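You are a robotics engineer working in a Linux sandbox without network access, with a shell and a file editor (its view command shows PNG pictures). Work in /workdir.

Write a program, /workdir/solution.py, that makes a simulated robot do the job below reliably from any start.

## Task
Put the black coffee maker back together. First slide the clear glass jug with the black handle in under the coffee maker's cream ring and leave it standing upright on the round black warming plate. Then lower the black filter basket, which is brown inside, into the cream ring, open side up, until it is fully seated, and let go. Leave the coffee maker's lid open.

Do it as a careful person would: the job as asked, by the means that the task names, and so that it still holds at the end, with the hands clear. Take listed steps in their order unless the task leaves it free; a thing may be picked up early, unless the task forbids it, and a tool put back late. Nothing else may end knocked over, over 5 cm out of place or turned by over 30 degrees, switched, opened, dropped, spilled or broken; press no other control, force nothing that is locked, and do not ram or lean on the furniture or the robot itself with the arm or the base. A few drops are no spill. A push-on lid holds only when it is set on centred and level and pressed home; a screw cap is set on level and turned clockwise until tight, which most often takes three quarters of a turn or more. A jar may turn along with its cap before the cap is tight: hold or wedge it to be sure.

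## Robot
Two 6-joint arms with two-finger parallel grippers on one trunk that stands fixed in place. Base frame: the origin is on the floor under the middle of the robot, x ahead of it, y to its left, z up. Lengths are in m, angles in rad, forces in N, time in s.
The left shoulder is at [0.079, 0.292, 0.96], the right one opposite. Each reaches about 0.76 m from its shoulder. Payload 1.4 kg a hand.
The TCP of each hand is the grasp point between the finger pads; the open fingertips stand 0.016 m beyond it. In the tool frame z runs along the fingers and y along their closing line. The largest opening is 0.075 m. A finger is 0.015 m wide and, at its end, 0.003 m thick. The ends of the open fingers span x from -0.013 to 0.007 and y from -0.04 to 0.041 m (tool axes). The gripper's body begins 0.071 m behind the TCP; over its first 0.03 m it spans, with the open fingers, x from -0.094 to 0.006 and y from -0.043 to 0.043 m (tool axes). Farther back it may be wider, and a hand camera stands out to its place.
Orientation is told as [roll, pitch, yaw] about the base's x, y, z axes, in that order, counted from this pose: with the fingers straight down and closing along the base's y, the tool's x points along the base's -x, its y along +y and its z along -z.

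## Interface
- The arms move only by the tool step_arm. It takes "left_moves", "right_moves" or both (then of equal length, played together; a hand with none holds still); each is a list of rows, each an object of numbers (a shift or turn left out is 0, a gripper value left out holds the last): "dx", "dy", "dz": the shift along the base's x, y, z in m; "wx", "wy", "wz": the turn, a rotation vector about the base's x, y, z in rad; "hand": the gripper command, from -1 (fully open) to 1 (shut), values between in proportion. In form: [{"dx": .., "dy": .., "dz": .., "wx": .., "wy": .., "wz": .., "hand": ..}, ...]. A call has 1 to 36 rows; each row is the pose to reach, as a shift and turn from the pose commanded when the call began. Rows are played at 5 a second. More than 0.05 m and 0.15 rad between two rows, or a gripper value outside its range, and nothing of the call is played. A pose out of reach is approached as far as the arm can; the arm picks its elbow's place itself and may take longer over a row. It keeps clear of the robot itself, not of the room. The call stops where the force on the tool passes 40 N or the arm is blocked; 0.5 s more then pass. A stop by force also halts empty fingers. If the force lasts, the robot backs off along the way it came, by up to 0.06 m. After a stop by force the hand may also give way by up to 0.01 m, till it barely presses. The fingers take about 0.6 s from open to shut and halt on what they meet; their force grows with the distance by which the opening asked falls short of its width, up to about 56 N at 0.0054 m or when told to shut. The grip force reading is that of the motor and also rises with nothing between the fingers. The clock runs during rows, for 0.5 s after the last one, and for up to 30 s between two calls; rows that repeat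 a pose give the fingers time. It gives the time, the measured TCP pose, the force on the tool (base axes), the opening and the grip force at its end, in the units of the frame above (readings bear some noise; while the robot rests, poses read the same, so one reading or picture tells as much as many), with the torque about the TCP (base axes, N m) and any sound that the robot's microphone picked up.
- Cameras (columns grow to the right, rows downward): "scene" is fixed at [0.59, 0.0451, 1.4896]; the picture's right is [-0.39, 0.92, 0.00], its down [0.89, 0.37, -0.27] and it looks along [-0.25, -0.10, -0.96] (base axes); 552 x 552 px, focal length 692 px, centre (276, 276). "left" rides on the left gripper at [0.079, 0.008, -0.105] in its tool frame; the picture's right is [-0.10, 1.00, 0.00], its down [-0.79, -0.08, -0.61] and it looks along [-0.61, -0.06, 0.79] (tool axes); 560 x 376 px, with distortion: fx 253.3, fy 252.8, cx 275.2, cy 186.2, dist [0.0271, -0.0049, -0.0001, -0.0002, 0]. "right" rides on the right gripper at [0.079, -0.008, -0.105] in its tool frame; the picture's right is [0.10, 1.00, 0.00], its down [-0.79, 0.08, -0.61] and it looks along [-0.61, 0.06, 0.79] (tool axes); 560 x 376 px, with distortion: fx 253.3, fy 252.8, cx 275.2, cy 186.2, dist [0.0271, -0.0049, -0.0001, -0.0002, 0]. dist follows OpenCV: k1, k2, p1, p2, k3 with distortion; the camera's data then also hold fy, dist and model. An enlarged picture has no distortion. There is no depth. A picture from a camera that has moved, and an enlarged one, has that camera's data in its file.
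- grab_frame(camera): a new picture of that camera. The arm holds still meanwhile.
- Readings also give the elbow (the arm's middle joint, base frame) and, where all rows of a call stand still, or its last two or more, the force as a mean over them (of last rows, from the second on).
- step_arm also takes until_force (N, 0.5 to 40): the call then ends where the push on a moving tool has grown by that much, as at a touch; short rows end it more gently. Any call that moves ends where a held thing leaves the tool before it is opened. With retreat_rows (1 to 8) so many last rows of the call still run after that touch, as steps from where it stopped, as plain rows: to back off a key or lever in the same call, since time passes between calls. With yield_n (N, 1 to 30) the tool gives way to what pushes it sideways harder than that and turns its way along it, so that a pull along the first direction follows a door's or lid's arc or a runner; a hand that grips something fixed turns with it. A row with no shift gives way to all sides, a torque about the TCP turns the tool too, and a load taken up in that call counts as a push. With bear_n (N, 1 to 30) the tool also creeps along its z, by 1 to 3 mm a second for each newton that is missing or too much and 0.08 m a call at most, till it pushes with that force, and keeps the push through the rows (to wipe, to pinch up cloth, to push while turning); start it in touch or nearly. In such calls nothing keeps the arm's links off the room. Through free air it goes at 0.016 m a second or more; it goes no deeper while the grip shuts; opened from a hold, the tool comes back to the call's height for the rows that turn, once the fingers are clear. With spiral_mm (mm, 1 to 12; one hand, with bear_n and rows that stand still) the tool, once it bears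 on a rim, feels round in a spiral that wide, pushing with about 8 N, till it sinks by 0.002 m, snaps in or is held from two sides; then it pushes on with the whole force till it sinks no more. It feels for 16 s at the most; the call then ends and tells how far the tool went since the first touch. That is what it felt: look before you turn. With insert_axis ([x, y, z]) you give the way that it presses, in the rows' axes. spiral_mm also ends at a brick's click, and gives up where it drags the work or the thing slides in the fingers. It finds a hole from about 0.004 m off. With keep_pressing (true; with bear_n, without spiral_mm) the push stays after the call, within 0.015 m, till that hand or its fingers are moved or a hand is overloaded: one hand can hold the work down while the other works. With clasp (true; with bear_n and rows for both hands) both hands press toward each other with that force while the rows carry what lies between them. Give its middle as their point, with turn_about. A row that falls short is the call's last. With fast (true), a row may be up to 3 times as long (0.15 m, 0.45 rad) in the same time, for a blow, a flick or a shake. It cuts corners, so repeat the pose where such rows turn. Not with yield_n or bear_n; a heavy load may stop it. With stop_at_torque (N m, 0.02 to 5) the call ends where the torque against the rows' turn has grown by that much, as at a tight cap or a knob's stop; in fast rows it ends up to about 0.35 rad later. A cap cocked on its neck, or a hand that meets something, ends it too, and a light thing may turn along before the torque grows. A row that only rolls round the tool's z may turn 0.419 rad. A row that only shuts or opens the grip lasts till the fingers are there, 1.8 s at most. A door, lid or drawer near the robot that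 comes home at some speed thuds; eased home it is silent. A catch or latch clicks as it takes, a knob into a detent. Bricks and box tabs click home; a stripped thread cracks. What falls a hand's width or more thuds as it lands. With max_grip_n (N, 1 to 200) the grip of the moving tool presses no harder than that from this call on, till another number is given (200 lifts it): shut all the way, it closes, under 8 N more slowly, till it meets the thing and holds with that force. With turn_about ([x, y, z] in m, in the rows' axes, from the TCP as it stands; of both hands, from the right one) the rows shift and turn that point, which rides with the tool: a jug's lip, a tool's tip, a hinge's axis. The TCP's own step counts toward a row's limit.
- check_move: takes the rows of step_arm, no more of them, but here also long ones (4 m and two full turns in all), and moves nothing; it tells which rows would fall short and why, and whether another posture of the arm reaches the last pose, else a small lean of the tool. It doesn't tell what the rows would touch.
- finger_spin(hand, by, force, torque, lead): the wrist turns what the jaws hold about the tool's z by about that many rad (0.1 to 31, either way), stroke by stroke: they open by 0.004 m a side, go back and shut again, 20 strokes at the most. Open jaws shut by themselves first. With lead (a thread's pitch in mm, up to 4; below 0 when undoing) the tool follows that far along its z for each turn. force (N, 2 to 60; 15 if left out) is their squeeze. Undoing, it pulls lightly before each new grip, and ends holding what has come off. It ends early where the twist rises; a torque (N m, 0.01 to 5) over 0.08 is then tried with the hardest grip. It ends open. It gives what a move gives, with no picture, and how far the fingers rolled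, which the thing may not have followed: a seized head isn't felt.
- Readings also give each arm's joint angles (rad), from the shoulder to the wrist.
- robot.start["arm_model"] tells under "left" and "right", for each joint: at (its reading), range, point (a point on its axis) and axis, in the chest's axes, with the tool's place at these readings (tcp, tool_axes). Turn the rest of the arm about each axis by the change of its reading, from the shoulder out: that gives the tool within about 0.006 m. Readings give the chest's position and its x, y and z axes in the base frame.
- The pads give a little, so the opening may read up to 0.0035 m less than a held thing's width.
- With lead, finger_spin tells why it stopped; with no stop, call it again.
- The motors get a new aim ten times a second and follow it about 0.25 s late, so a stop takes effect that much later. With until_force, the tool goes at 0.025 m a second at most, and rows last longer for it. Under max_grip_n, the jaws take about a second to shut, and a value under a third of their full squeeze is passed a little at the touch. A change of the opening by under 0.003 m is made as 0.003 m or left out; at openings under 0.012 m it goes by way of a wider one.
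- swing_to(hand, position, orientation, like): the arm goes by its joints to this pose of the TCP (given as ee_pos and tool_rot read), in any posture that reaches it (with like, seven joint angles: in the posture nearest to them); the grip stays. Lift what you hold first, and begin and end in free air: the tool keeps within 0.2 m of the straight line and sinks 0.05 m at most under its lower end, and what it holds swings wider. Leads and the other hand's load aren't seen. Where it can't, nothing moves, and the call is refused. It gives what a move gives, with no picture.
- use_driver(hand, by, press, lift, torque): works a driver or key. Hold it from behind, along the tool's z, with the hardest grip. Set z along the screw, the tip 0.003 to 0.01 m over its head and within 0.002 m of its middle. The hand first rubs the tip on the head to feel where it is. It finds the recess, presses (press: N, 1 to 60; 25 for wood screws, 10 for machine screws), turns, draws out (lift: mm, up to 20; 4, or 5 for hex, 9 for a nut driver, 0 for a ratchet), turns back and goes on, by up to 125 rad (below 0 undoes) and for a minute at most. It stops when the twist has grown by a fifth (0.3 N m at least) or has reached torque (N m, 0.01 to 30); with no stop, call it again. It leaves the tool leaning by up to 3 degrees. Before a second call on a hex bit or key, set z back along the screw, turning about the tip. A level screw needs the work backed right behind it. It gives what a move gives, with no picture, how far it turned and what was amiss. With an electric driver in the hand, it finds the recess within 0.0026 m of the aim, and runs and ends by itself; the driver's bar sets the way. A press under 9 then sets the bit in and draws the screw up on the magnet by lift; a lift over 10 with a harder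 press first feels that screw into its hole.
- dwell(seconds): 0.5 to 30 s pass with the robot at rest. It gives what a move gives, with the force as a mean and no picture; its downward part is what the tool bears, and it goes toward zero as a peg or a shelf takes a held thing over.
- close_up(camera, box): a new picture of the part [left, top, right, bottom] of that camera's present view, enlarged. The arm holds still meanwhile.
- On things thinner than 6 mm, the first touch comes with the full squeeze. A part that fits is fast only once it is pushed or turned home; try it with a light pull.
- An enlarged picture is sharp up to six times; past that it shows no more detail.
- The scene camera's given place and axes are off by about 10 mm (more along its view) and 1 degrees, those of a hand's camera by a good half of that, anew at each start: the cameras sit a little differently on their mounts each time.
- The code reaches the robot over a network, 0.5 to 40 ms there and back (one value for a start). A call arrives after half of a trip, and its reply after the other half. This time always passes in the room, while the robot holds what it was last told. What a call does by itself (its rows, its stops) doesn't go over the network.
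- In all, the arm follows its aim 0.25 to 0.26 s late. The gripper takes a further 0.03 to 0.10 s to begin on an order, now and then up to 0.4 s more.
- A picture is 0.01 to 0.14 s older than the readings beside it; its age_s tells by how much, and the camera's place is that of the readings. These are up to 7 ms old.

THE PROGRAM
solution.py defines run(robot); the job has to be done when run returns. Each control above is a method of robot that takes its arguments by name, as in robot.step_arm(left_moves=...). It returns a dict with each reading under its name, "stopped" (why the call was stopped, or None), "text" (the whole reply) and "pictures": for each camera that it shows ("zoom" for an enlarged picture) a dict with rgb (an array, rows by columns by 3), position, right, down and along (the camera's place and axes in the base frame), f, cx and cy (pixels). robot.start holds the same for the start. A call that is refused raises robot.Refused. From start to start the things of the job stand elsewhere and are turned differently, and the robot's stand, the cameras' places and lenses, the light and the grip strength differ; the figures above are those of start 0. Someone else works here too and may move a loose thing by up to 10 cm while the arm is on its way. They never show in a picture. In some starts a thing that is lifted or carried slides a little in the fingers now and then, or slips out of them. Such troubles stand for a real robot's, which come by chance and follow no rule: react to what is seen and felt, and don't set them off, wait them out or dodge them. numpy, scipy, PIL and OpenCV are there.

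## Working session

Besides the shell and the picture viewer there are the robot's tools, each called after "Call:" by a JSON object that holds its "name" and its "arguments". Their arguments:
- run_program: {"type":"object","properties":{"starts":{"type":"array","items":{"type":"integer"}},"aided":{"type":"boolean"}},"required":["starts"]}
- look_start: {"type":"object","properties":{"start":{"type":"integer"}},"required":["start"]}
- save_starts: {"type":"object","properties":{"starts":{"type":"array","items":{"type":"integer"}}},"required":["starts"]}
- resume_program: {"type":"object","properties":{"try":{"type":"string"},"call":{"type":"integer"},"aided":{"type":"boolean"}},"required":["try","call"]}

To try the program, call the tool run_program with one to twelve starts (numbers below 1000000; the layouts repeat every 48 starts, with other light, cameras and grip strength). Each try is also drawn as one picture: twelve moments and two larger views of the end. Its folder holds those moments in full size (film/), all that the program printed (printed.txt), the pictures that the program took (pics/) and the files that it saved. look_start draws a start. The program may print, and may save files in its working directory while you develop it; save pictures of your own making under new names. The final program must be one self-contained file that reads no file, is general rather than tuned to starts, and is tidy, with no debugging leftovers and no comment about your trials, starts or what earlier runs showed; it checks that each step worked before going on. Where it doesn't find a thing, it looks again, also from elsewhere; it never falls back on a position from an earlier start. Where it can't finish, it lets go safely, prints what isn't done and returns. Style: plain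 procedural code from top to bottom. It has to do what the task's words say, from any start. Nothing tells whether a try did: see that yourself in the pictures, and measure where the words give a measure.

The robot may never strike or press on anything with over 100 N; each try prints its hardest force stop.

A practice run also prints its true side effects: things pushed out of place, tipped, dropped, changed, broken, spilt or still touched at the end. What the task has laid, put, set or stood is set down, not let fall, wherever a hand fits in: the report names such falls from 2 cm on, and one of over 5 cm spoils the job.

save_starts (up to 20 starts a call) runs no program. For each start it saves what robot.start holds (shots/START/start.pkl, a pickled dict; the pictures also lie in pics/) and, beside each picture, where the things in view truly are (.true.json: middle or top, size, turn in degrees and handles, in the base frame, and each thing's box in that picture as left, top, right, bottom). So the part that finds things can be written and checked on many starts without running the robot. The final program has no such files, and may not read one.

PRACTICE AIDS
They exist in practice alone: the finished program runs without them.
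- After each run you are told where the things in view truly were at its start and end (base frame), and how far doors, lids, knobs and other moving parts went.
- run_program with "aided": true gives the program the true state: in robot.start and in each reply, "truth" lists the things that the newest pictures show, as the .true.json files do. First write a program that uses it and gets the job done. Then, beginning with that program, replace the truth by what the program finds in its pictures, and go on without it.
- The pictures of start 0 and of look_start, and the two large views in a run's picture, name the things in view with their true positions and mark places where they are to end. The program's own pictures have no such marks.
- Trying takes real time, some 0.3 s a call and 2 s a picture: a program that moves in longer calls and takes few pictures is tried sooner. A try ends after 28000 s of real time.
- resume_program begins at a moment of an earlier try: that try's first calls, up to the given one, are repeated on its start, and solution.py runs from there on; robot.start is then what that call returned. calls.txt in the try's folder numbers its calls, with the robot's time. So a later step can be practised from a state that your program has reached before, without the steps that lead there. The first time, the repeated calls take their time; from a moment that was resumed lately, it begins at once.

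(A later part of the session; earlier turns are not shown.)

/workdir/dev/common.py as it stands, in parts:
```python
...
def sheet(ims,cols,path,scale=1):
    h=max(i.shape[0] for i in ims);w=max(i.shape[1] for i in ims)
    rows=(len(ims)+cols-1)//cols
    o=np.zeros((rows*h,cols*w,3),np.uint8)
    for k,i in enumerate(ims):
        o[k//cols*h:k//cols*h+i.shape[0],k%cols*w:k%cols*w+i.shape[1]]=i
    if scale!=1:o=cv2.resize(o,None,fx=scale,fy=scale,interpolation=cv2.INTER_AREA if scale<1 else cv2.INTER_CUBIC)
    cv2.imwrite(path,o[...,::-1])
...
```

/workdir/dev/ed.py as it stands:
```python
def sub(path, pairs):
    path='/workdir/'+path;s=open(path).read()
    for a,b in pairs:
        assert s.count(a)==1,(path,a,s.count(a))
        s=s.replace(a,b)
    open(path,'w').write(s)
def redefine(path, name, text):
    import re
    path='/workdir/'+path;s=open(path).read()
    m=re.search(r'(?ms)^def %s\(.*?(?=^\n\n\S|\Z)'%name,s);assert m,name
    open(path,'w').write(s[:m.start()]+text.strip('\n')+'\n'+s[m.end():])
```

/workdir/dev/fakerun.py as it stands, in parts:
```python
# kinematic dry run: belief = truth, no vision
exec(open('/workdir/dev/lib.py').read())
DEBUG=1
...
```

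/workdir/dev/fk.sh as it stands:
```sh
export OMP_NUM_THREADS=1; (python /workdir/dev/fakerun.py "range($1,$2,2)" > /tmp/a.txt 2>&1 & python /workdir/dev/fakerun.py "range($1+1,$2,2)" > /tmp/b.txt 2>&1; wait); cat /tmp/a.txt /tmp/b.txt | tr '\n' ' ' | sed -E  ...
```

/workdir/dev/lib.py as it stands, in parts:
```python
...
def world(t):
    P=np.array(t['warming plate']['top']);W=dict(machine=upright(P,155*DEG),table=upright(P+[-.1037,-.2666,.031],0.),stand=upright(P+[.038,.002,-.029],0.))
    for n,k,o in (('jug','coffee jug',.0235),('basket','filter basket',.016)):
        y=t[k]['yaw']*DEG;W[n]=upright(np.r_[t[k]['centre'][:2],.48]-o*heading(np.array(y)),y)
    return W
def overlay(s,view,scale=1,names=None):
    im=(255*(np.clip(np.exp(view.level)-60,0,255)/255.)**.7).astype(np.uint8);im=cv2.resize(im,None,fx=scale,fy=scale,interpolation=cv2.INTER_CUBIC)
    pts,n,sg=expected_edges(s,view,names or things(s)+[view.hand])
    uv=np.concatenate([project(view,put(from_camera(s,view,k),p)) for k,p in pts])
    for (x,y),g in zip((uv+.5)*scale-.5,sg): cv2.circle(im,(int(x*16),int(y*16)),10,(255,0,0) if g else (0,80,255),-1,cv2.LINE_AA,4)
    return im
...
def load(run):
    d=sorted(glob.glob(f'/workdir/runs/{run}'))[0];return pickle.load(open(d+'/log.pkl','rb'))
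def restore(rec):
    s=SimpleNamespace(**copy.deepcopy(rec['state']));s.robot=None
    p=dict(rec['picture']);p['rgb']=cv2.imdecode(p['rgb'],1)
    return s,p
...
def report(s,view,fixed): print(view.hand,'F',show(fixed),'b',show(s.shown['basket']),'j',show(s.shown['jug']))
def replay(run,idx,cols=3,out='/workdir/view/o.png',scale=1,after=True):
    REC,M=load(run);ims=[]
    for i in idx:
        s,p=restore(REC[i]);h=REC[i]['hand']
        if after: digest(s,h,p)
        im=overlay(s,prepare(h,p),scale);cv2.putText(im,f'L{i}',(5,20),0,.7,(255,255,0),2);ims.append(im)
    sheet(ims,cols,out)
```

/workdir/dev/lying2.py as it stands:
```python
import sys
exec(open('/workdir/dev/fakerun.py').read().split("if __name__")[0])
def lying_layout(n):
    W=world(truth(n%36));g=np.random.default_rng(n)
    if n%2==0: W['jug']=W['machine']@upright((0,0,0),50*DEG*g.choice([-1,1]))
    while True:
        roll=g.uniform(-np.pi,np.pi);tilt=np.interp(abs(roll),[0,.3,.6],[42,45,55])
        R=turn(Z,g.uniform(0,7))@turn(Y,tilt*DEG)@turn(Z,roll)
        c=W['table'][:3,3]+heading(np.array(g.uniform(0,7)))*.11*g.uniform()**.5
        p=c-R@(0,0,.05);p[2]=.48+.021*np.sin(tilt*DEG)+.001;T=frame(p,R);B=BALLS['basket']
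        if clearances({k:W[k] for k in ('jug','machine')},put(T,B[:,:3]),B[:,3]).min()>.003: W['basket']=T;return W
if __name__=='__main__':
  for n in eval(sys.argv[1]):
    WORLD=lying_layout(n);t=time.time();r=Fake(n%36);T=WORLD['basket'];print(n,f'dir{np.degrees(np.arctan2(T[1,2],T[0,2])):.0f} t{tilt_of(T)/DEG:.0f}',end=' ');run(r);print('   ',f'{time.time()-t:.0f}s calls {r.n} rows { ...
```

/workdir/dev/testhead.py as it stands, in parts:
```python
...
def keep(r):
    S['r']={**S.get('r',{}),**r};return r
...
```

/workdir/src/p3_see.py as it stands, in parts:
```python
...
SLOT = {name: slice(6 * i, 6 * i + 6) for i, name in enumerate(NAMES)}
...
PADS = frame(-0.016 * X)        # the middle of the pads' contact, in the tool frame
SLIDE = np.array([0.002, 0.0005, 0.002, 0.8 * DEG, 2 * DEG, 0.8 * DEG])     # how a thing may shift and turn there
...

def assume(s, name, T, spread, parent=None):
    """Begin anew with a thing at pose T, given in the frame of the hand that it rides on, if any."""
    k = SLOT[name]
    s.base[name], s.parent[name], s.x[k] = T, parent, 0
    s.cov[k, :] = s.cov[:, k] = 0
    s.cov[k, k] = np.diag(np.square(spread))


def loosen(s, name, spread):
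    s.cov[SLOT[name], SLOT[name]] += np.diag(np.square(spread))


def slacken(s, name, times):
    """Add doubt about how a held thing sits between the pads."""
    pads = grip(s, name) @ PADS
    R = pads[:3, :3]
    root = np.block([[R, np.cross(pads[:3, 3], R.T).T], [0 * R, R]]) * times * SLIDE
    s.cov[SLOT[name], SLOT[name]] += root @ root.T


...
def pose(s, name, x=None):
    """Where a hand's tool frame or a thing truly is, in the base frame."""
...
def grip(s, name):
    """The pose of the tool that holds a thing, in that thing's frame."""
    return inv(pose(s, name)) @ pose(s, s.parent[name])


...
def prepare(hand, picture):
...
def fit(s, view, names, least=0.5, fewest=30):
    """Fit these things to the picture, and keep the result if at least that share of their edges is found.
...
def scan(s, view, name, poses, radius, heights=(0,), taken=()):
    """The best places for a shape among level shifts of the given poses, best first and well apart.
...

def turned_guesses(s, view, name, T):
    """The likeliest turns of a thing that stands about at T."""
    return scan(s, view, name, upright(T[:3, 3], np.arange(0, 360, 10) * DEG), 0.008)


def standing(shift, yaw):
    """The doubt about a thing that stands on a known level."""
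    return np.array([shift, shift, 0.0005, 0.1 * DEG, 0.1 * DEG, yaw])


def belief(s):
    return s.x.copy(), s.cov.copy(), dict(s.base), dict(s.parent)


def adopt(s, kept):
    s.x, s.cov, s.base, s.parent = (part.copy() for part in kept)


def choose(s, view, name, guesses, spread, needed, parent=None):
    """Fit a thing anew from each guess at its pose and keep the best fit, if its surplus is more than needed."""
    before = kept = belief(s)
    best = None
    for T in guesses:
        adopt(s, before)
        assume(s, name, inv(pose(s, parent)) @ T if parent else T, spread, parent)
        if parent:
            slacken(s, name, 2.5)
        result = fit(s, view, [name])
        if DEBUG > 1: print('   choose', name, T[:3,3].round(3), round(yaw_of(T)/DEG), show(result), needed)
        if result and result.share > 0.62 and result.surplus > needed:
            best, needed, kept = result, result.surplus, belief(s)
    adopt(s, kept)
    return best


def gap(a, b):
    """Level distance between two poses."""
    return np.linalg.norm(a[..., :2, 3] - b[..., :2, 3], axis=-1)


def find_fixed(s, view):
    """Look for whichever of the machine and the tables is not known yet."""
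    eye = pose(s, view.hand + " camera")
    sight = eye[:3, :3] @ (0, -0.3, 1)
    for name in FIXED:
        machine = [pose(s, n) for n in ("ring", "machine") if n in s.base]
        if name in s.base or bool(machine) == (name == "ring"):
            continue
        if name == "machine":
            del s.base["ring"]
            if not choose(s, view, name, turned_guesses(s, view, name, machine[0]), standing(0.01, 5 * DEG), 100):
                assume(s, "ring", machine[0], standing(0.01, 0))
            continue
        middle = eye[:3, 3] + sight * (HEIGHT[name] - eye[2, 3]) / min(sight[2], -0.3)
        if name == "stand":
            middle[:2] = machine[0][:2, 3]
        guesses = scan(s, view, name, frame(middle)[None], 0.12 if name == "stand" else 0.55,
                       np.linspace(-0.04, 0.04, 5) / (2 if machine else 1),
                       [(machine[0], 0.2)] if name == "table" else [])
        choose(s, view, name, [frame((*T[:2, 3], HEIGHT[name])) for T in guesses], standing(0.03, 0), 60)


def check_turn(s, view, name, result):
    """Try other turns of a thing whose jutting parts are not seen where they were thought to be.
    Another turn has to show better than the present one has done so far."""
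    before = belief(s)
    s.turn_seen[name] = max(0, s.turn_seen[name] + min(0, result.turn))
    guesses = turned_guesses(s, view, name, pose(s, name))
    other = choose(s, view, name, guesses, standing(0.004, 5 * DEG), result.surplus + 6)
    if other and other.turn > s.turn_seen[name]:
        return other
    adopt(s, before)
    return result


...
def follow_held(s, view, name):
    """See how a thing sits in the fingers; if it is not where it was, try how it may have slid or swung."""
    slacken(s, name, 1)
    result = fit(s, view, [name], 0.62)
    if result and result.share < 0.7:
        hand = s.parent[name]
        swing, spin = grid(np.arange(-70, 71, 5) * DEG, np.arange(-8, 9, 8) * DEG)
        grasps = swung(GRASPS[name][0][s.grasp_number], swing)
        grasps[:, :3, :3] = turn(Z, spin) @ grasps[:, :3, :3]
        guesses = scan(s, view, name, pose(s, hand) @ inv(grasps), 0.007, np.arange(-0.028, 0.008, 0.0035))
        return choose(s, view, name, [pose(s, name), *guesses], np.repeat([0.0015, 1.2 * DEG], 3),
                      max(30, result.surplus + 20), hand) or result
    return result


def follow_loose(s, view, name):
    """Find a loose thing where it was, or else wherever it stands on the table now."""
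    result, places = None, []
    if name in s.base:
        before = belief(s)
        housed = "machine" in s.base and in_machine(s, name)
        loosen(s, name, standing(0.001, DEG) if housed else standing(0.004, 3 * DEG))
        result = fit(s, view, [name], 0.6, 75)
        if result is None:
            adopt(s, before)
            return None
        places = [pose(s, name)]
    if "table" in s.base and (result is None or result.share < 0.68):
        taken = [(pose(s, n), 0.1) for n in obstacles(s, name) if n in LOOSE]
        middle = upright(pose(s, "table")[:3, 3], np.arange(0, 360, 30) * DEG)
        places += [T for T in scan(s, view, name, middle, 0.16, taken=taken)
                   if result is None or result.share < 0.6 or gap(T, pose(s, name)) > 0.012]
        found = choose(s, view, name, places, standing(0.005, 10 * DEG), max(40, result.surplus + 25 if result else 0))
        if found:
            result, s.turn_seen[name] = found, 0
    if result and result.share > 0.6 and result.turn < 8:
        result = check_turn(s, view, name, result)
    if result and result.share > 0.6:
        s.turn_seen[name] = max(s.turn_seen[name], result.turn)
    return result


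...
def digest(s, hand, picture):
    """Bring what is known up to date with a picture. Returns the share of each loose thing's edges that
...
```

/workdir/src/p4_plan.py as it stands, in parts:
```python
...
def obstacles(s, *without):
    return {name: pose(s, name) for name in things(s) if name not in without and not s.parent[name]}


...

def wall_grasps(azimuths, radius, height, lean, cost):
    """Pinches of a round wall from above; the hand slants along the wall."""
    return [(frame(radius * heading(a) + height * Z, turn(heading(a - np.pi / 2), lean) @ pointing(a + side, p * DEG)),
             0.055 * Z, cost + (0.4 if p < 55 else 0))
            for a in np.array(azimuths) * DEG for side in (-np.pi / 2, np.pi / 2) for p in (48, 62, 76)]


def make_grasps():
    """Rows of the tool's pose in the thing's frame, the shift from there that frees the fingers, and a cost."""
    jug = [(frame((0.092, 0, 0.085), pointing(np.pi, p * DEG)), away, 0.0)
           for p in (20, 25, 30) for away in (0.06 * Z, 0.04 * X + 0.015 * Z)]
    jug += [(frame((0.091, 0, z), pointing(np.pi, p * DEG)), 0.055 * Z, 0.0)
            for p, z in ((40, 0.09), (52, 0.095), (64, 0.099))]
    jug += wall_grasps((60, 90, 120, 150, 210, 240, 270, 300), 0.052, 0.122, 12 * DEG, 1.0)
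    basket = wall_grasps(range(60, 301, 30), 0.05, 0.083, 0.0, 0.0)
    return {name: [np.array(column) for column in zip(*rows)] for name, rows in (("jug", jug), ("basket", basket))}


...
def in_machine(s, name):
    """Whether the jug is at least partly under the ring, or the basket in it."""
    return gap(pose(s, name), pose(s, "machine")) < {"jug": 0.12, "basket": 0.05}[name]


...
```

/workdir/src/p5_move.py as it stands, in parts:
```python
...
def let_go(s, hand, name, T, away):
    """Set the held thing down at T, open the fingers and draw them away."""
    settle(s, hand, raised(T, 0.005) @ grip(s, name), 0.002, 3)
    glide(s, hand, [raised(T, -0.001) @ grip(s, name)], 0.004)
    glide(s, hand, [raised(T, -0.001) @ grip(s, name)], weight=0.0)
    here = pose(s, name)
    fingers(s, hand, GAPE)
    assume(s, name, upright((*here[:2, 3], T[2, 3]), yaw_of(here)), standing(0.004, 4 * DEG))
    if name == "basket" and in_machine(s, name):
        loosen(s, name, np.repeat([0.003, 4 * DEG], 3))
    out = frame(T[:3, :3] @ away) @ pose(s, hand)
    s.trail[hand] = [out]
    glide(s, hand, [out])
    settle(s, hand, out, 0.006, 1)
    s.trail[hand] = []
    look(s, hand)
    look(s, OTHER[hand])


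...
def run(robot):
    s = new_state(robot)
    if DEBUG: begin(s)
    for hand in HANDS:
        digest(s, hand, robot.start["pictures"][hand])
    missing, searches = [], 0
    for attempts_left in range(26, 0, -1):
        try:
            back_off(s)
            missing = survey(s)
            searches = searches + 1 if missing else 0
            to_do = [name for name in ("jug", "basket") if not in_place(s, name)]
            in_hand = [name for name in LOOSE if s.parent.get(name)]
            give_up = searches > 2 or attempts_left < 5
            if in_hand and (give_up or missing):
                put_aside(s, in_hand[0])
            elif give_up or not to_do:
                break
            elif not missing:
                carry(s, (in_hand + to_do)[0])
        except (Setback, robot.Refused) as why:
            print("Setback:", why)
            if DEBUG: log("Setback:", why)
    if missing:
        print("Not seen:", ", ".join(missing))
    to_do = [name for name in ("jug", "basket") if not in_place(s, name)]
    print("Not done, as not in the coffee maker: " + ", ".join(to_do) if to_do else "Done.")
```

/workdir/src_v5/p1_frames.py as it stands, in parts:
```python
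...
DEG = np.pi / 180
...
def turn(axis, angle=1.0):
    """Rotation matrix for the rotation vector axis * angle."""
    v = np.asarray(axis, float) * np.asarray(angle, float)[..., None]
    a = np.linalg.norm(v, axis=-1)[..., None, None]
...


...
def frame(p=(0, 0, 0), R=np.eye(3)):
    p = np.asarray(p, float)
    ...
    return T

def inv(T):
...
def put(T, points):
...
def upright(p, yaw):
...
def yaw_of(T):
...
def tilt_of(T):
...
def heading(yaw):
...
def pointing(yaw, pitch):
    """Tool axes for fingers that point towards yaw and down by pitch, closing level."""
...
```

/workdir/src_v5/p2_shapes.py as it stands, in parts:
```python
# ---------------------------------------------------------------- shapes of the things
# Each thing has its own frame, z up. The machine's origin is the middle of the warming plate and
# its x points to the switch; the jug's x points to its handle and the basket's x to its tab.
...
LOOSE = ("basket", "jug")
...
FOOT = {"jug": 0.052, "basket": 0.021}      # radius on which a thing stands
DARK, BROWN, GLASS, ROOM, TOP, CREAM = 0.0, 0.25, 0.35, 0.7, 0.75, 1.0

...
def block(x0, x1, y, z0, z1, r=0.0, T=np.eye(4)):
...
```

```bash
cd /workdir; cat > /tmp/e.py <<'E'
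exec(open('/workdir/dev/ed.py').read())
P='src/p3_see.py'
redefine(P,'assume','''
def assume(s, name, T, spread, parent=None):
    """Begin anew with a thing at pose T, given in the frame of the hand that it rides on, if any."""
    k = SLOT[name]
    s.base[name], s.parent[name], s.x[k] = T, parent, 0
    s.cov[k, :] = s.cov[:, k] = 0
    loosen(s, name, spread)
''')
redefine(P,'loosen','''
def loosen(s, name, spread):
    """Add doubt: six standard deviations, or rows of six that vary independently of each other."""
    rows = np.diag(spread) if np.ndim(spread) == 1 else spread
    s.cov[SLOT[name], SLOT[name]] += rows.T @ rows
''')
redefine(P,'slacken','''
def slacken(s, name, times):
    """Add doubt about how a held thing sits between the pads."""
    pads = grip(s, name) @ PADS
    axes = pads[:3, :3].T
    loosen(s, name, times * SLIDE[:, None] * np.block([[axes, 0 * axes], [np.cross(pads[:3, 3], axes), axes]]))
''')
redefine(P,'turned_guesses','''
def turned_guesses(s, view, name, T):
    """The likeliest turns of a thing round its own axis."""
    return scan(s, view, name, T @ upright(0 * Z, np.arange(0, 360, 10) * DEG), 0.008)
''')
redefine(P,'standing','''
def resting(shift, yaw, T=np.eye(4)):
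    """The doubt about a thing that rests on a known level. One that lies on its side may also roll and rock."""
    lean = np.sin(tilt_of(T))
    rows = np.diag([shift, shift, 0.0005 + 0.001 * lean, *[(0.1 + 2 * lean) * DEG] * 2, yaw])
    return np.r_[rows @ np.kron(np.eye(2), T[:3, :3]), [(0, 0, 0, 0, 0, yaw * lean)]]
''')
sub(P,[('def choose(s, view, name, guesses, spread, needed, parent=None):','def choose(s, view, name, guesses, shift, angle, needed, parent=None):'),
('''        assume(s, name, inv(pose(s, parent)) @ T if parent else T, spread, parent)
        if parent:
            slacken(s, name, 2.5)
''','''        if parent:
            assume(s, name, inv(pose(s, parent)) @ T, np.repeat([shift, angle], 3), parent)
            slacken(s, name, 2.5)
        else:
            assume(s, name, T, resting(shift, angle, T))
'''),
('machine[0]), standing(0.01, 5 * DEG), 100)','machine[0]), 0.01, 5 * DEG, 100)'),
('for T in guesses], standing(0.03, 0), 60)','for T in guesses], 0.03, 0, 60)'),
('guesses, standing(0.004, 5 * DEG), result','guesses, 0.004, 5 * DEG, result'),
('''[pose(s, name), *guesses], np.repeat([0.0015, 1.2 * DEG], 3),
                      max(30, result.surplus + 20), hand) or result''','''[pose(s, name), *guesses], 0.0015, 1.2 * DEG,
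                      max(30, result.surplus + 20), hand) or result'''),
])
redefine(P,'follow_loose','''
def search(s, view, name, result):
    """Look for a loose thing all over the table, for a better fit than this result. The basket may have tipped over."""
    places = [pose(s, name)] if result else []
    middle, others = pose(s, "table")[:3, 3], [pose(s, n) for n in obstacles(s, name) if n in LOOSE]
    for poses, apart in POSTURES[name]:
        places += [T for T in scan(s, view, name, frame(middle) @ poses, 0.16, taken=[(T, apart) for T in others])
                   if result is None or result.share < 0.6 or gap(T, pose(s, name)) > 0.012]
        found = choose(s, view, name, places, 0.005, 10 * DEG, max(40, result.surplus + 25 if result else 0))
        if found:
            result, s.turn_seen[name] = found, 0
        if result and result.share > 0.65:
            break
        places = []
    return result


def follow_loose(s, view, name):
    """Find a loose thing where it was, or else wherever it is on the table now."""
    result = None
    if name in s.base:
        before = belief(s)
        housed = "machine" in s.base and in_machine(s, name)
        loosen(s, name, resting(0.001, DEG) if housed else resting(0.004, 3 * DEG, s.base[name]))
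        result = fit(s, view, [name], 0.6, 75)
        if result is None:
            adopt(s, before)
            return None
    if "table" in s.base and (result is None or result.share < 0.68):
        result = search(s, view, name, result)
    if result and result.share > 0.6 and result.turn < 8:
        result = check_turn(s, view, name, result)
    if result and result.share > 0.6:
        s.turn_seen[name] = max(s.turn_seen[name], result.turn)
    return result
''')
for f in ('src/p3_see.py','src/p5_move.py','dev/fakerun.py'):
    t=open('/workdir/'+f).read();open('/workdir/'+f,'w').write(t.replace('standing(','resting('))
sub('src/p2_shapes.py',[('''DARK, BROWN, GLASS''','''STANDING = upright(0 * Z, np.arange(0, 360, 30) * DEG)
LYING = np.concatenate([frame(z * Z, turn(Z, np.arange(0, 360, 10) * DEG) @ turn(Y, tilt * DEG) @ turn(Z, roll * DEG))
                        for z, tilt, roll in ((0.019, 54, 60), (0.015, 43, 0))])     # on its flange, or on its tab
POSTURES = {"jug": [(STANDING, 0.1)], "basket": [(STANDING, 0.1), (LYING, 0.07)]}     # with the least gap to the other
DARK, BROWN, GLASS''')])
E
python /tmp/e.py; cat > dev/seq.py <<'E'
# replay looks a..b in sequence, carrying the belief about the basket along
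exec(open('/workdir/dev/lib.py').read())
run,a,b=sys.argv[1],int(sys.argv[2]),int(sys.argv[3]);fresh=len(sys.argv)>4
REC,M=load(run);ims=[];keep=None
for i in range(a,b):
    s,p=restore(REC[i]);h=REC[i]['hand']
    if keep is not None and not fresh: assume(s,'basket',keep[0],resting(.002,.03,keep[0]));s.turn_seen['basket']=keep[1]
    t0=time.time();print(i,end=' ');digest(s,h,p);T=pose(s,'basket');keep=T,s.turn_seen['basket'];t=REC[i]['truth']['filter basket']
    off=pose(s,'machine')[:3,3]-REC[i]['truth']['warming plate']['top']
    print('     ',((put(T,np.array([[.016,0,.046]]))[0]-t['centre'])*1e3).round(),'tilt %.0f/%d yaw %.0f/%d z %.3f dir %.0f roll %.0f seen %.0f'%(tilt_of(T)/DEG,t['tilt'],yaw_of(T)/DEG,t['yaw'],T[2,3]-.48,np.degrees(np.arctan2(T[1,2],T[0,2])),np.degrees(np.arctan2(T[2,1],-T[2,0])),keep[1]),'%.1fs'%(time.time()-t0))
    im=overlay(s,prepare(h,p),1,['basket']);cv2.putText(im,f'L{i}',(5,20),0,.7,(255,255,0),2);ims.append(im)
sheet(ims[:9],3,'/workdir/view/o.png')
E
python dev/seq.py 026_start52 5 16 fresh | paste - -
```

```text
5       [16. 75.  6.] tilt 0/39 yaw 46/41 z -0.000 dir -141 roll -172 seen 16 4.9s	6       [37. 71.  6.] tilt 0/55 yaw 46/23 z -0.000 dir -138 roll -175 seen 16 3.9s
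7       [ 3. -1.  0.] tilt 55/55 yaw 23/23 z 0.019 dir 100 roll -68 seen 16 2.8s	8       [-24.  -2.  -3.] tilt 54/55 yaw 163/23 z 0.019 dir 99 roll 49 seen 4 5.1s
9       [ 3. -2.  0.] tilt 54/55 yaw 24/23 z 0.018 dir 101 roll -68 seen 18 2.6s	10       [ 2. -0.  0.] tilt 54/55 yaw 22/23 z 0.019 dir 97 roll -65 seen 16 4.2s
11       [37. 71.  6.] tilt 0/55 yaw 46/23 z -0.000 dir -137 roll -177 seen 16 4.1s	12       [ 1. -1.  1.] tilt 54/55 yaw 22/23 z 0.019 dir 98 roll -67 seen 13 4.7s
13       [ 2. -1.  1.] tilt 55/55 yaw 24/23 z 0.019 dir 101 roll -68 seen 14 3.5s	14       [ 1. -0.  1.] tilt 54/55 yaw 22/23 z 0.019 dir 99 roll -68 seen 14 4.5s
15       [ 2. -1. -0.] tilt 55/55 yaw 23/23 z 0.018 dir 100 roll -68 seen 16 3.4s	
```

View /workdir/view/o.png

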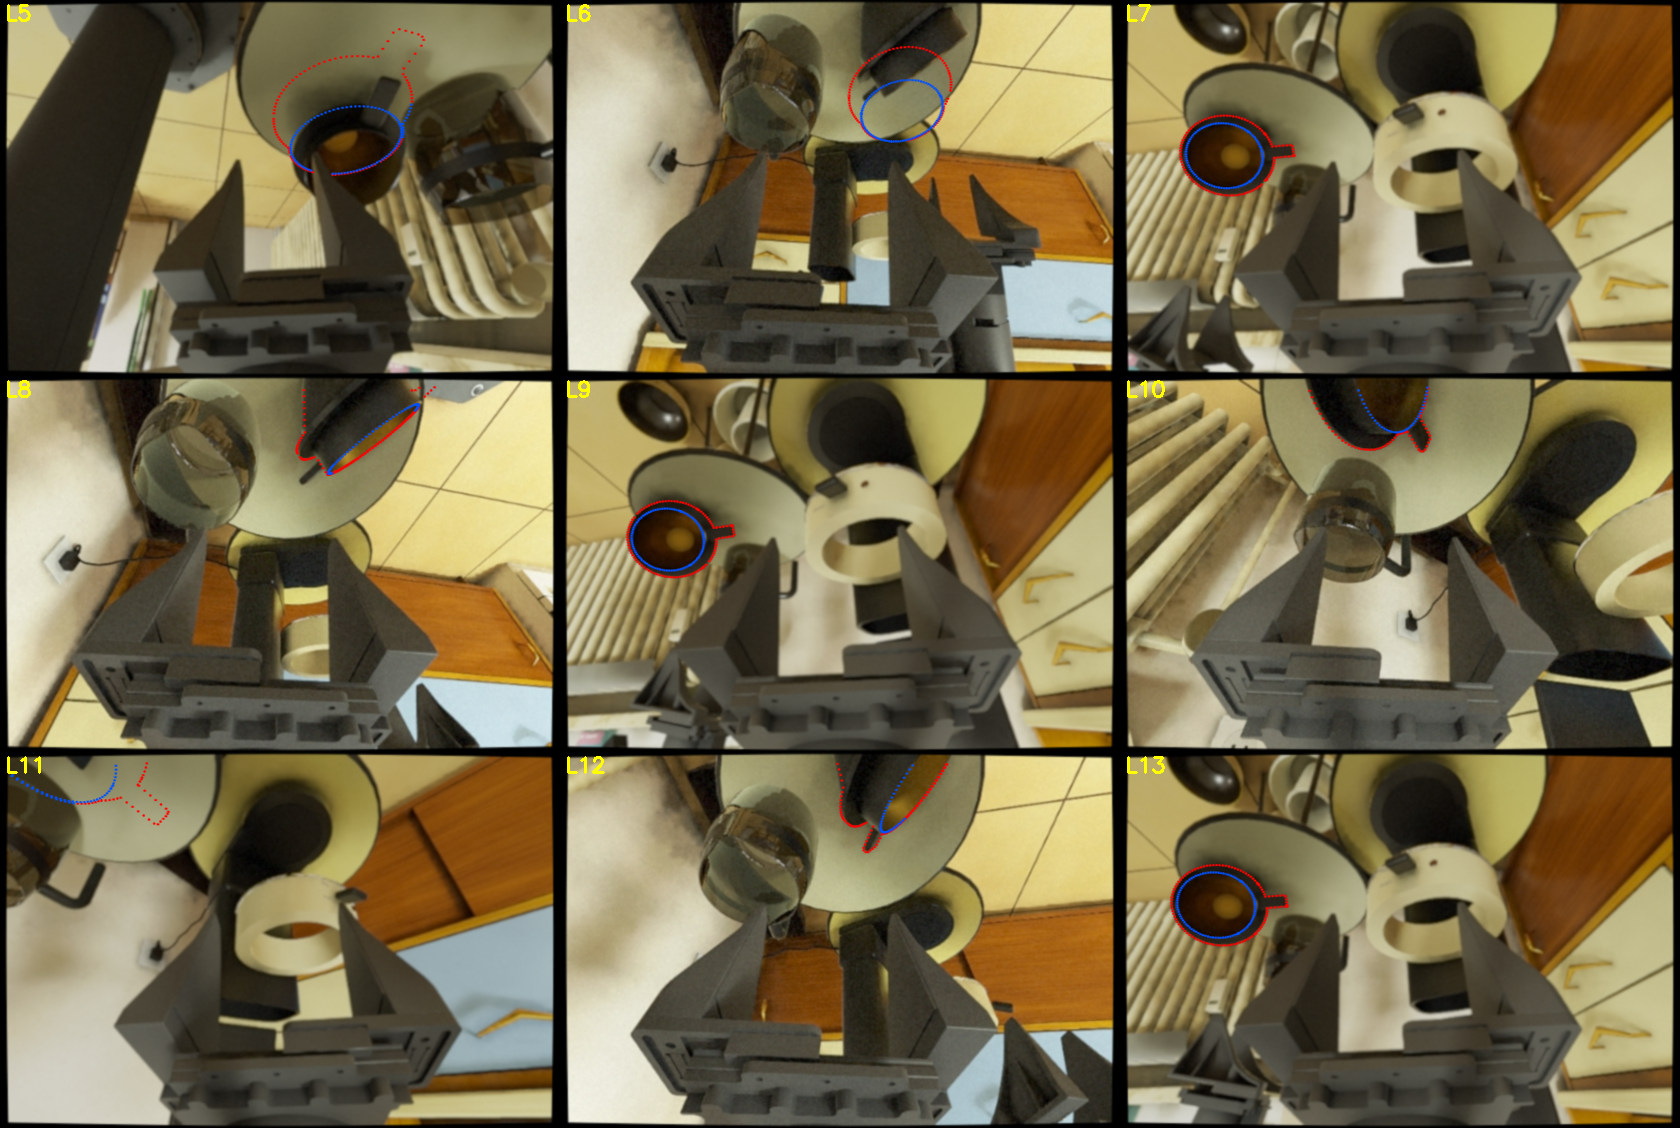

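```bash
cd /workdir; python dev/seq.py 026_start28 67 76 | paste - -; echo; python dev/seq.py 025_start57 38 47 | paste - -; echo; python dev/seq.py 021_start31 36 44 | paste - -;  echo; python dev/seq.py 026_start52 6 14 | paste - -
cat > /tmp/e.py <<'E'
exec(open('/workdir/dev/ed.py').read())
redefine('src/p4_plan.py','wall_grasps','''
def wall_grasps(azimuths, pitches, radius, height, lean):
    """Pinches of a round wall from above; the hand slants along the wall."""
    return [(frame(radius * heading(a) + height * Z, turn(heading(a - np.pi / 2), lean) @ pointing(a + side, p * DEG)), p)
            for a in np.array(azimuths) * DEG for side in (-np.pi / 2, np.pi / 2) for p in pitches]
''')
sub('src/p4_plan.py',[('''    jug += wall_grasps((60, 90, 120, 150, 210, 240, 270, 300), 0.052, 0.122, 12 * DEG, 1.0)
    basket = wall_grasps(range(60, 301, 30), 0.05, 0.083, 0.0, 0.0)
''','''    jug += [(T, 0.055 * Z, 1.4 if p < 55 else 1.0)
            for T, p in wall_grasps((60, 90, 120, 150, 210, 240, 270, 300), (48, 62, 76), 0.052, 0.122, 12 * DEG)]
    basket = [(T, 0.055 * Z, 0.4 if p < 55 else 0.0)
              for T, p in wall_grasps(range(60, 301, 30), (48, 62, 76), 0.05, 0.083, 0.0)]
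    basket += [(T, -0.055 * T[:3, 2], 3.0 if p < 40 else 2.0)       # to reach into a basket that lies on its side
               for T, p in wall_grasps(range(60, 301, 30), (34, 48), 0.05, 0.083, 0.0)]
''')])
E
python /tmp/e.py
```

```text
67       [-70. -17.  -0.] tilt 0/17 yaw 125/120 z 0.001 dir 109 roll 16 seen 16 7.0s	68       [ 7. -3.  0.] tilt 42/42 yaw 126/114 z 0.015 dir 127 roll -0 seen 0 7.3s
69       [10. -4.  1.] tilt 42/42 yaw 115/114 z 0.015 dir 126 roll -8 seen 15 1.0s	70       [ 9. -3. -0.] tilt 42/42 yaw 116/114 z 0.014 dir 128 roll -9 seen 15 1.1s
71       [ 9. -4.  0.] tilt 42/42 yaw 115/114 z 0.015 dir 126 roll -9 seen 15 0.4s	72       [ 9. -3.  0.] tilt 42/42 yaw 115/114 z 0.015 dir 126 roll -8 seen 15 0.9s
73       [ 9. -3.  0.] tilt 42/42 yaw 115/114 z 0.015 dir 126 roll -8 seen 15 1.3s	74       [ 9. -3.  0.] tilt 41/42 yaw 116/114 z 0.014 dir 128 roll -9 seen 15 1.1s
75       [10. -4.  0.] tilt 42/42 yaw 110/114 z 0.014 dir 125 roll -11 seen 9 1.0s	

38       [-54.  10. -26.] tilt 43/127 yaw 137/7 z 0.016 dir 135 roll 2 seen 0 9.4s	39       [-38. -15.   1.] tilt 54/55 yaw -173/36 z 0.020 dir 112 roll 64 seen 0 4.2s
40       [-35. -12.  -0.] tilt 55/55 yaw -175/36 z 0.020 dir 112 roll 62 seen 0 1.1s	41       [-8. -2.  1.] tilt 54/55 yaw 35/36 z 0.020 dir 111 roll -66 seen 15 1.0s
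42       [-8. -2.  1.] tilt 56/55 yaw 36/36 z 0.020 dir 112 roll -66 seen 15 1.0s	43       [-9. -3.  1.] tilt 55/55 yaw 36/36 z 0.020 dir 112 roll -67 seen 15 0.4s
44       [-9. -3.  1.] tilt 55/55 yaw 36/36 z 0.020 dir 112 roll -67 seen 15 0.3s	45       [-8. -3.  2.] tilt 54/55 yaw 35/36 z 0.020 dir 111 roll -66 seen 15 1.1s
46       [-8. -1.  2.] tilt 54/55 yaw 36/36 z 0.020 dir 111 roll -66 seen 15 1.0s	

36       [ 25. -26.  13.] tilt 0/56 yaw -133/-154 z 0.000 dir -121 roll -12 seen 14 0.7s	37       [ 25. -26.  13.] tilt 0/56 yaw -133/-154 z 0.000 dir -121 roll -12 seen 14 0.3s
38       [ 25. -26.  13.] tilt 0/56 yaw -133/-154 z 0.000 dir -121 roll -12 seen 14 0.3s	39       [17. 20. 14.] tilt 55/56 yaw 66/-154 z 0.018 dir 163 roll -102 seen 3 2.8s
40       [ 1.  3. -1.] tilt 56/56 yaw -153/-154 z 0.019 dir 163 roll 28 seen 16 0.8s	41       [ 1.  1. -0.] tilt 55/56 yaw -155/-154 z 0.018 dir 163 roll 28 seen 13 1.0s
42       [ 1.  2. -0.] tilt 55/56 yaw -154/-154 z 0.018 dir 163 roll 28 seen 13 0.8s	43       [ 1.  2. -0.] tilt 55/56 yaw -154/-154 z 0.018 dir 163 roll 28 seen 13 0.2s

6       [37. 71.  6.] tilt 0/55 yaw 46/23 z -0.000 dir -138 roll -175 seen 16 4.0s	7       [ 2. -1.  0.] tilt 55/55 yaw 23/23 z 0.019 dir 100 roll -68 seen 14 2.7s
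8       [ 2. -1.  1.] tilt 54/55 yaw 21/23 z 0.019 dir 99 roll -69 seen 14 1.6s	9       [ 2. -1. -0.] tilt 54/55 yaw 24/23 z 0.018 dir 100 roll -68 seen 14 0.4s
10       [ 2. -1. -0.] tilt 54/55 yaw 22/23 z 0.018 dir 98 roll -66 seen 16 0.4s	11       [ 2. -1. -0.] tilt 54/55 yaw 22/23 z 0.018 dir 98 roll -66 seen 16 1.3s
12       [ 2. -0. -0.] tilt 54/55 yaw 22/23 z 0.018 dir 98 roll -66 seen 16 0.4s	13       [ 2. -1. -0.] tilt 55/55 yaw 23/23 z 0.018 dir 100 roll -68 seen 16 0.9s
```

```bash
cd /workdir; export OMP_NUM_THREADS=1; (python dev/lying2.py "range(0,20)" > /tmp/a.txt 2>&1 & python dev/lying2.py "range(20,40)" > /tmp/b.txt 2>&1; wait); cat /tmp/a.txt /tmp/b.txt | tr '\n' ' ' | sed -E 's/rows [0-9]+ /\n/g' | sed 's/Setback: //g; s/\(there is no way to carry the basket \)\+/NOWAY /g' | tr -s ' ' | cut -c1-330
```

```text
Still running in the background as job /tmp/bash_jobs.1000/fb26568a803b (pid 8621).
```

```bash
cat /tmp/bash_jobs.1000/fb26568a803b/stdout
```

```text
0 dir16 t55 [b inf l az60 p48 ] NOWAY [b inf l az60 p48 ] NOWAY [b inf l az60 p48 ] NOWAY [b inf l az60 p48 ] NOWAY [b inf l az60 p48 ] NOWAY [b inf l az60 p48 ] NOWAY [b inf l az60 p48 ] NOWAY [b inf l az60 p48 ] NOWAY [b inf l az60 p48 ] NOWAY [b inf l az60 p48 ] NOWAY [b inf l az60 p48 ] NOWAY [b inf l az60 p48 ] NOWAY [b inf
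1 dir21 t43 [b 9.0 l az-150 p34 -> [-12 0] -75] [j 3.8 r az0 p64 -> [4 0] 120] [j 0.7 l az0 p30 ] [b 0.6 l az60 p62 ] Done. 25s calls 75 
2 dir-33 t55 [b inf l az60 p48 ] NOWAY [b inf l az60 p48 ] NOWAY [b inf l az60 p48 ] NOWAY [b inf l az60 p48 ] NOWAY [b inf l az60 p48 ] NOWAY [b inf l az60 p48 ] NOWAY [b inf l az60 p48 ] NOWAY [b inf l az60 p48 ] NOWAY [b inf l az60 p48 ] NOWAY [b inf l az60 p48 ] NOWAY [b inf l az60 p48 ] NOWAY [b inf l az60 p48 ] NOWAY [b in
3 dir174 t55 [b 3.9 l az-60 p76 -> [-11 -4] -165] [j 4.5 r az150 p60 -> [5 0] 135] [j 0.4 l az0 p25 ] [b 0.4 l az-90 p62 ] Done. 24s calls 75 
4 dir32 t43 [b 4.1 l az-150 p34 ] Done. 9s calls 21 
5 dir31 t49 [j 4.9 r az60 p60 -> [-8 4] 90] [j 0.7 l az0 p30 ] [b inf l az60 p48 ] NOWAY [b inf l az60 p48 ] NOWAY [b inf l az60 p48 ] NOWAY [b inf l az60 p48 ] NOWAY [b inf l az60 p48 ] NOWAY [b inf l az60 p48 ] NOWAY [b inf l az60 p48 ] NOWAY [b inf l az60 p48 ] NOWAY [b inf l az60 p48 ] NOWAY [b inf l az60 p48 ] NOWAY [b inf 
6 dir148 t55 [b 1.0 l az-150 p48 ] Done. 6s calls 23 
7 dir-172 t55 [b 4.5 r az120 p62 -> [-10 -7] 120] [j 4.7 r az60 p60 -> [ 8 -5] 120] [j 0.7 l az0 p30 ] [b 0.4 l az60 p62 ] Done. 25s calls 74 
8 dir128 t55 [b 0.8 l az-60 p76 ] Done. 6s calls 22 
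9 dir175 t55 [b 4.4 r az60 p76 -> [-11 -4] 120] [j 4.8 r az120 p72 -> [4 0] 135] [j 0.7 l az0 p30 ] [b 0.4 l az60 p62 ] Done. 29s calls 73 
10 dir-28 t55 [b 3.8 r az-90 p34 ] Done. 10s calls 21 
11 dir-111 t55 [b 4.8 r az60 p76 -> [-10 -7] 90] [j 7.1 r az-90 p60 -> [-4 8] 105] [j 0.8 l az0 p20 ] [b 0.8 l az90 p48 ] Done. 24s calls 74 
12 dir76 t55 [b 3.4 l az60 p34 ] Done. 6s calls 21 
13 dir20 t55 [j 13.5 l az0 p30 ] [b 4.0 r az-90 p34 ] Done. 21s calls 44 
14 dir-78 t55 [b 4.0 r az-150 p48 -> [-2 4] -135] [b 0.7 l az-120 p62 ] Done. 13s calls 37 
15 dir-33 t55 [b inf l az60 p48 ] NOWAY [j inf l az0 p20 ] there is no way to carry the jug [b inf l az60 p48 ] NOWAY [j inf l az0 p20 ] there is no way to carry the jug [b inf l az60 p48 ] NOWAY [j inf l az0 p20 ] there is no way to carry the jug [b inf l az60 p48 ] NOWAY [j inf l az0 p20 ] there is no way to carry the jug [b i
16 dir38 t50 [b 1.0 l az-150 p62 ] Done. 5s calls 21 
17 dir6 t55 [j 10.5 r az60 p47 -> [ 8 -5] 165] [j 5.5 l az0 p30 ] [b inf l az60 p48 ] NOWAY [b inf l az60 p48 ] NOWAY [b inf l az60 p48 ] NOWAY [b inf l az60 p48 ] NOWAY [b inf l az60 p48 ] NOWAY [b inf l az60 p48 ] NOWAY [b inf l az60 p48 ] NOWAY [b inf l az60 p48 ] NOWAY [b inf l az60 p48 ] NOWAY [b inf l az60 p48 ] NOWAY [b i
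18 dir113 t55 [b 2.2 l az60 p48 ] Done. 5s calls 21 
19 dir11 t52 [j 7.1 r az0 p30 ] [b inf l az60 p48 ] NOWAY [b inf l az60 p48 ] NOWAY [b inf l az60 p48 ] NOWAY [b inf l az60 p48 ] NOWAY [b inf l az60 p48 ] NOWAY [b inf l az60 p48 ] NOWAY [b inf l az60 p48 ] NOWAY [b inf l az60 p48 ] NOWAY [b inf l az60 p48 ] NOWAY [b inf l az60 p48 ] NOWAY [b inf l az60 p48 ] NOWAY [b inf l az6
20 dir49 t44 [b 0.6 l az150 p62 ] Done. 7s calls 21 
21 dir33 t55 [j 5.7 r az0 p64 -> [9 0] 135] [j 1.0 l az0 p30 ] [b 1.0 l az150 p48 ] Done. 17s calls 59 
22 dir36 t55 [b 3.7 r az-120 p34 ] Done. 11s calls 22 
23 dir-18 t55 [b 7.9 r az60 p34 -> [-11 -4] 120] [j 4.7 r az150 p60 -> [4 0] 135] [j 0.7 l az0 p30 ] [b 0.4 l az60 p62 ] Done. 22s calls 74 
24 dir-129 t55 [b 3.2 r az150 p76 -> [-4 0] 45] [b 0.4 l az90 p62 ] Done. 13s calls 38 
25 dir0 t55 [j 11.9 r az0 p40 -> [ 5 -8] 180] [j 8.4 l az0 p25 ] [b inf l az60 p48 ] NOWAY [b inf l az60 p48 ] NOWAY [b inf l az60 p48 ] NOWAY [b inf l az60 p48 ] NOWAY [b inf l az60 p48 ] NOWAY [b inf l az60 p48 ] NOWAY [b inf l az60 p48 ] NOWAY [b inf l az60 p48 ] NOWAY [b inf l az60 p48 ] NOWAY [b inf l az60 p48 ] NOWAY [b in
26 dir27 t55 [b 3.9 r az-150 p34 ] Done. 10s calls 22 
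27 dir126 t55 [b 5.3 l az120 p62 -> [-12 0] 15] [j 4.1 r az0 p40 -> [8 4] 150] [j 0.5 l az0 p25 ] [b 0.6 l az150 p62 ] Done. 21s calls 77 
28 dir-53 t55 [b 3.4 r az120 p34 ] Done. 5s calls 21 
29 dir96 t55 [j 3.6 l az0 p64 -> [-9 0] 75] [j 0.7 l az0 p30 ] [b 0.8 l az-60 p76 ] Done. 15s calls 59 
30 dir37 t50 [b 1.5 l az-150 p48 ] Done. 6s calls 22 
31 dir16 t55 [j 15.2 r az0 p64 -> [-8 -4] 120] [j 10.6 l az0 p30 ] [b inf l az60 p48 ] NOWAY [b inf l az60 p48 ] NOWAY [b inf l az60 p48 ] NOWAY [b inf l az60 p48 ] NOWAY [b inf l az60 p48 ] NOWAY [b inf l az60 p48 ] NOWAY [b inf l az60 p48 ] NOWAY [b inf l az60 p48 ] NOWAY [b inf l az60 p48 ] NOWAY [b inf l az60 p48 ] NOWAY [b 
32 dir151 t50 [b 1.3 r az-150 p48 ] Done. 5s calls 21 
33 dir-153 t55 [b 8.2 l az-90 p34 -> [-12 0] 120] [j 4.5 r az90 p60 -> [4 0] 120] [j 0.5 l az0 p20 ] [b 0.4 l az60 p62 ] Done. 28s calls 75 
34 dir97 t55 [b 0.4 l az60 p62 ] Done. 6s calls 21 
35 dir0 t55 [j 4.7 r az60 p72 -> [ 4 -8] 105] [j 0.9 l az0 p25 ] [b 1.0 r az-60 p48 ] Done. 18s calls 59 
36 dir-2 t55 [b 3.9 l az-90 p34 ] Done. 10s calls 21 
37 dir-95 t55 [b 5.9 r az60 p62 -> [-12 0] 15] [j 4.1 r az0 p64 -> [9 0] 135] [j 0.9 l az0 p30 ] [b 0.5 l az120 p62 ] Done. 27s calls 76 
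38 dir-71 t55 [b 5.6 r az-60 p48 -> [-2 -4] 105] [b 0.4 l az90 p62 ] Done. 14s calls 37 
39 dir-144 t42 [b 4.1 l az-150 p62 -> [-11 -4] -165] [j 4.5 r az150 p60 -> [5 0] 135] [j 0.4 l az0 p25 ] [b 0.4 l az-90 p62 ] Done. 29s calls 74 
```

```bash
cd /workdir && ls && wc -l src/*.py && cat dev/build.py && python dev/build.py && wc -l solution.py
```

```text
dev
pics
runs
shots
solution.py
src
src_v1
src_v2
src_v3
src_v4
src_v5
start0
view
  148 src/p1_frames.py
  149 src/p2_shapes.py
  473 src/p3_see.py
  352 src/p4_plan.py
  380 src/p5_move.py
 1502 total
import glob,sys,re
s=''.join(open(f).read() for f in sorted(glob.glob('/workdir/src/p[0-9]_*.py')))
if 'final' in sys.argv: s=re.sub(r'(?m)^ *if DEBUG.*\n','',s)
else: s+=open('/workdir/dev/debug.py').read()
open('/workdir/solution.py','w').write(s);compile(s,'solution.py','exec');print(s.count('\n'),'lines')
1568 lines
1568 solution.py
```

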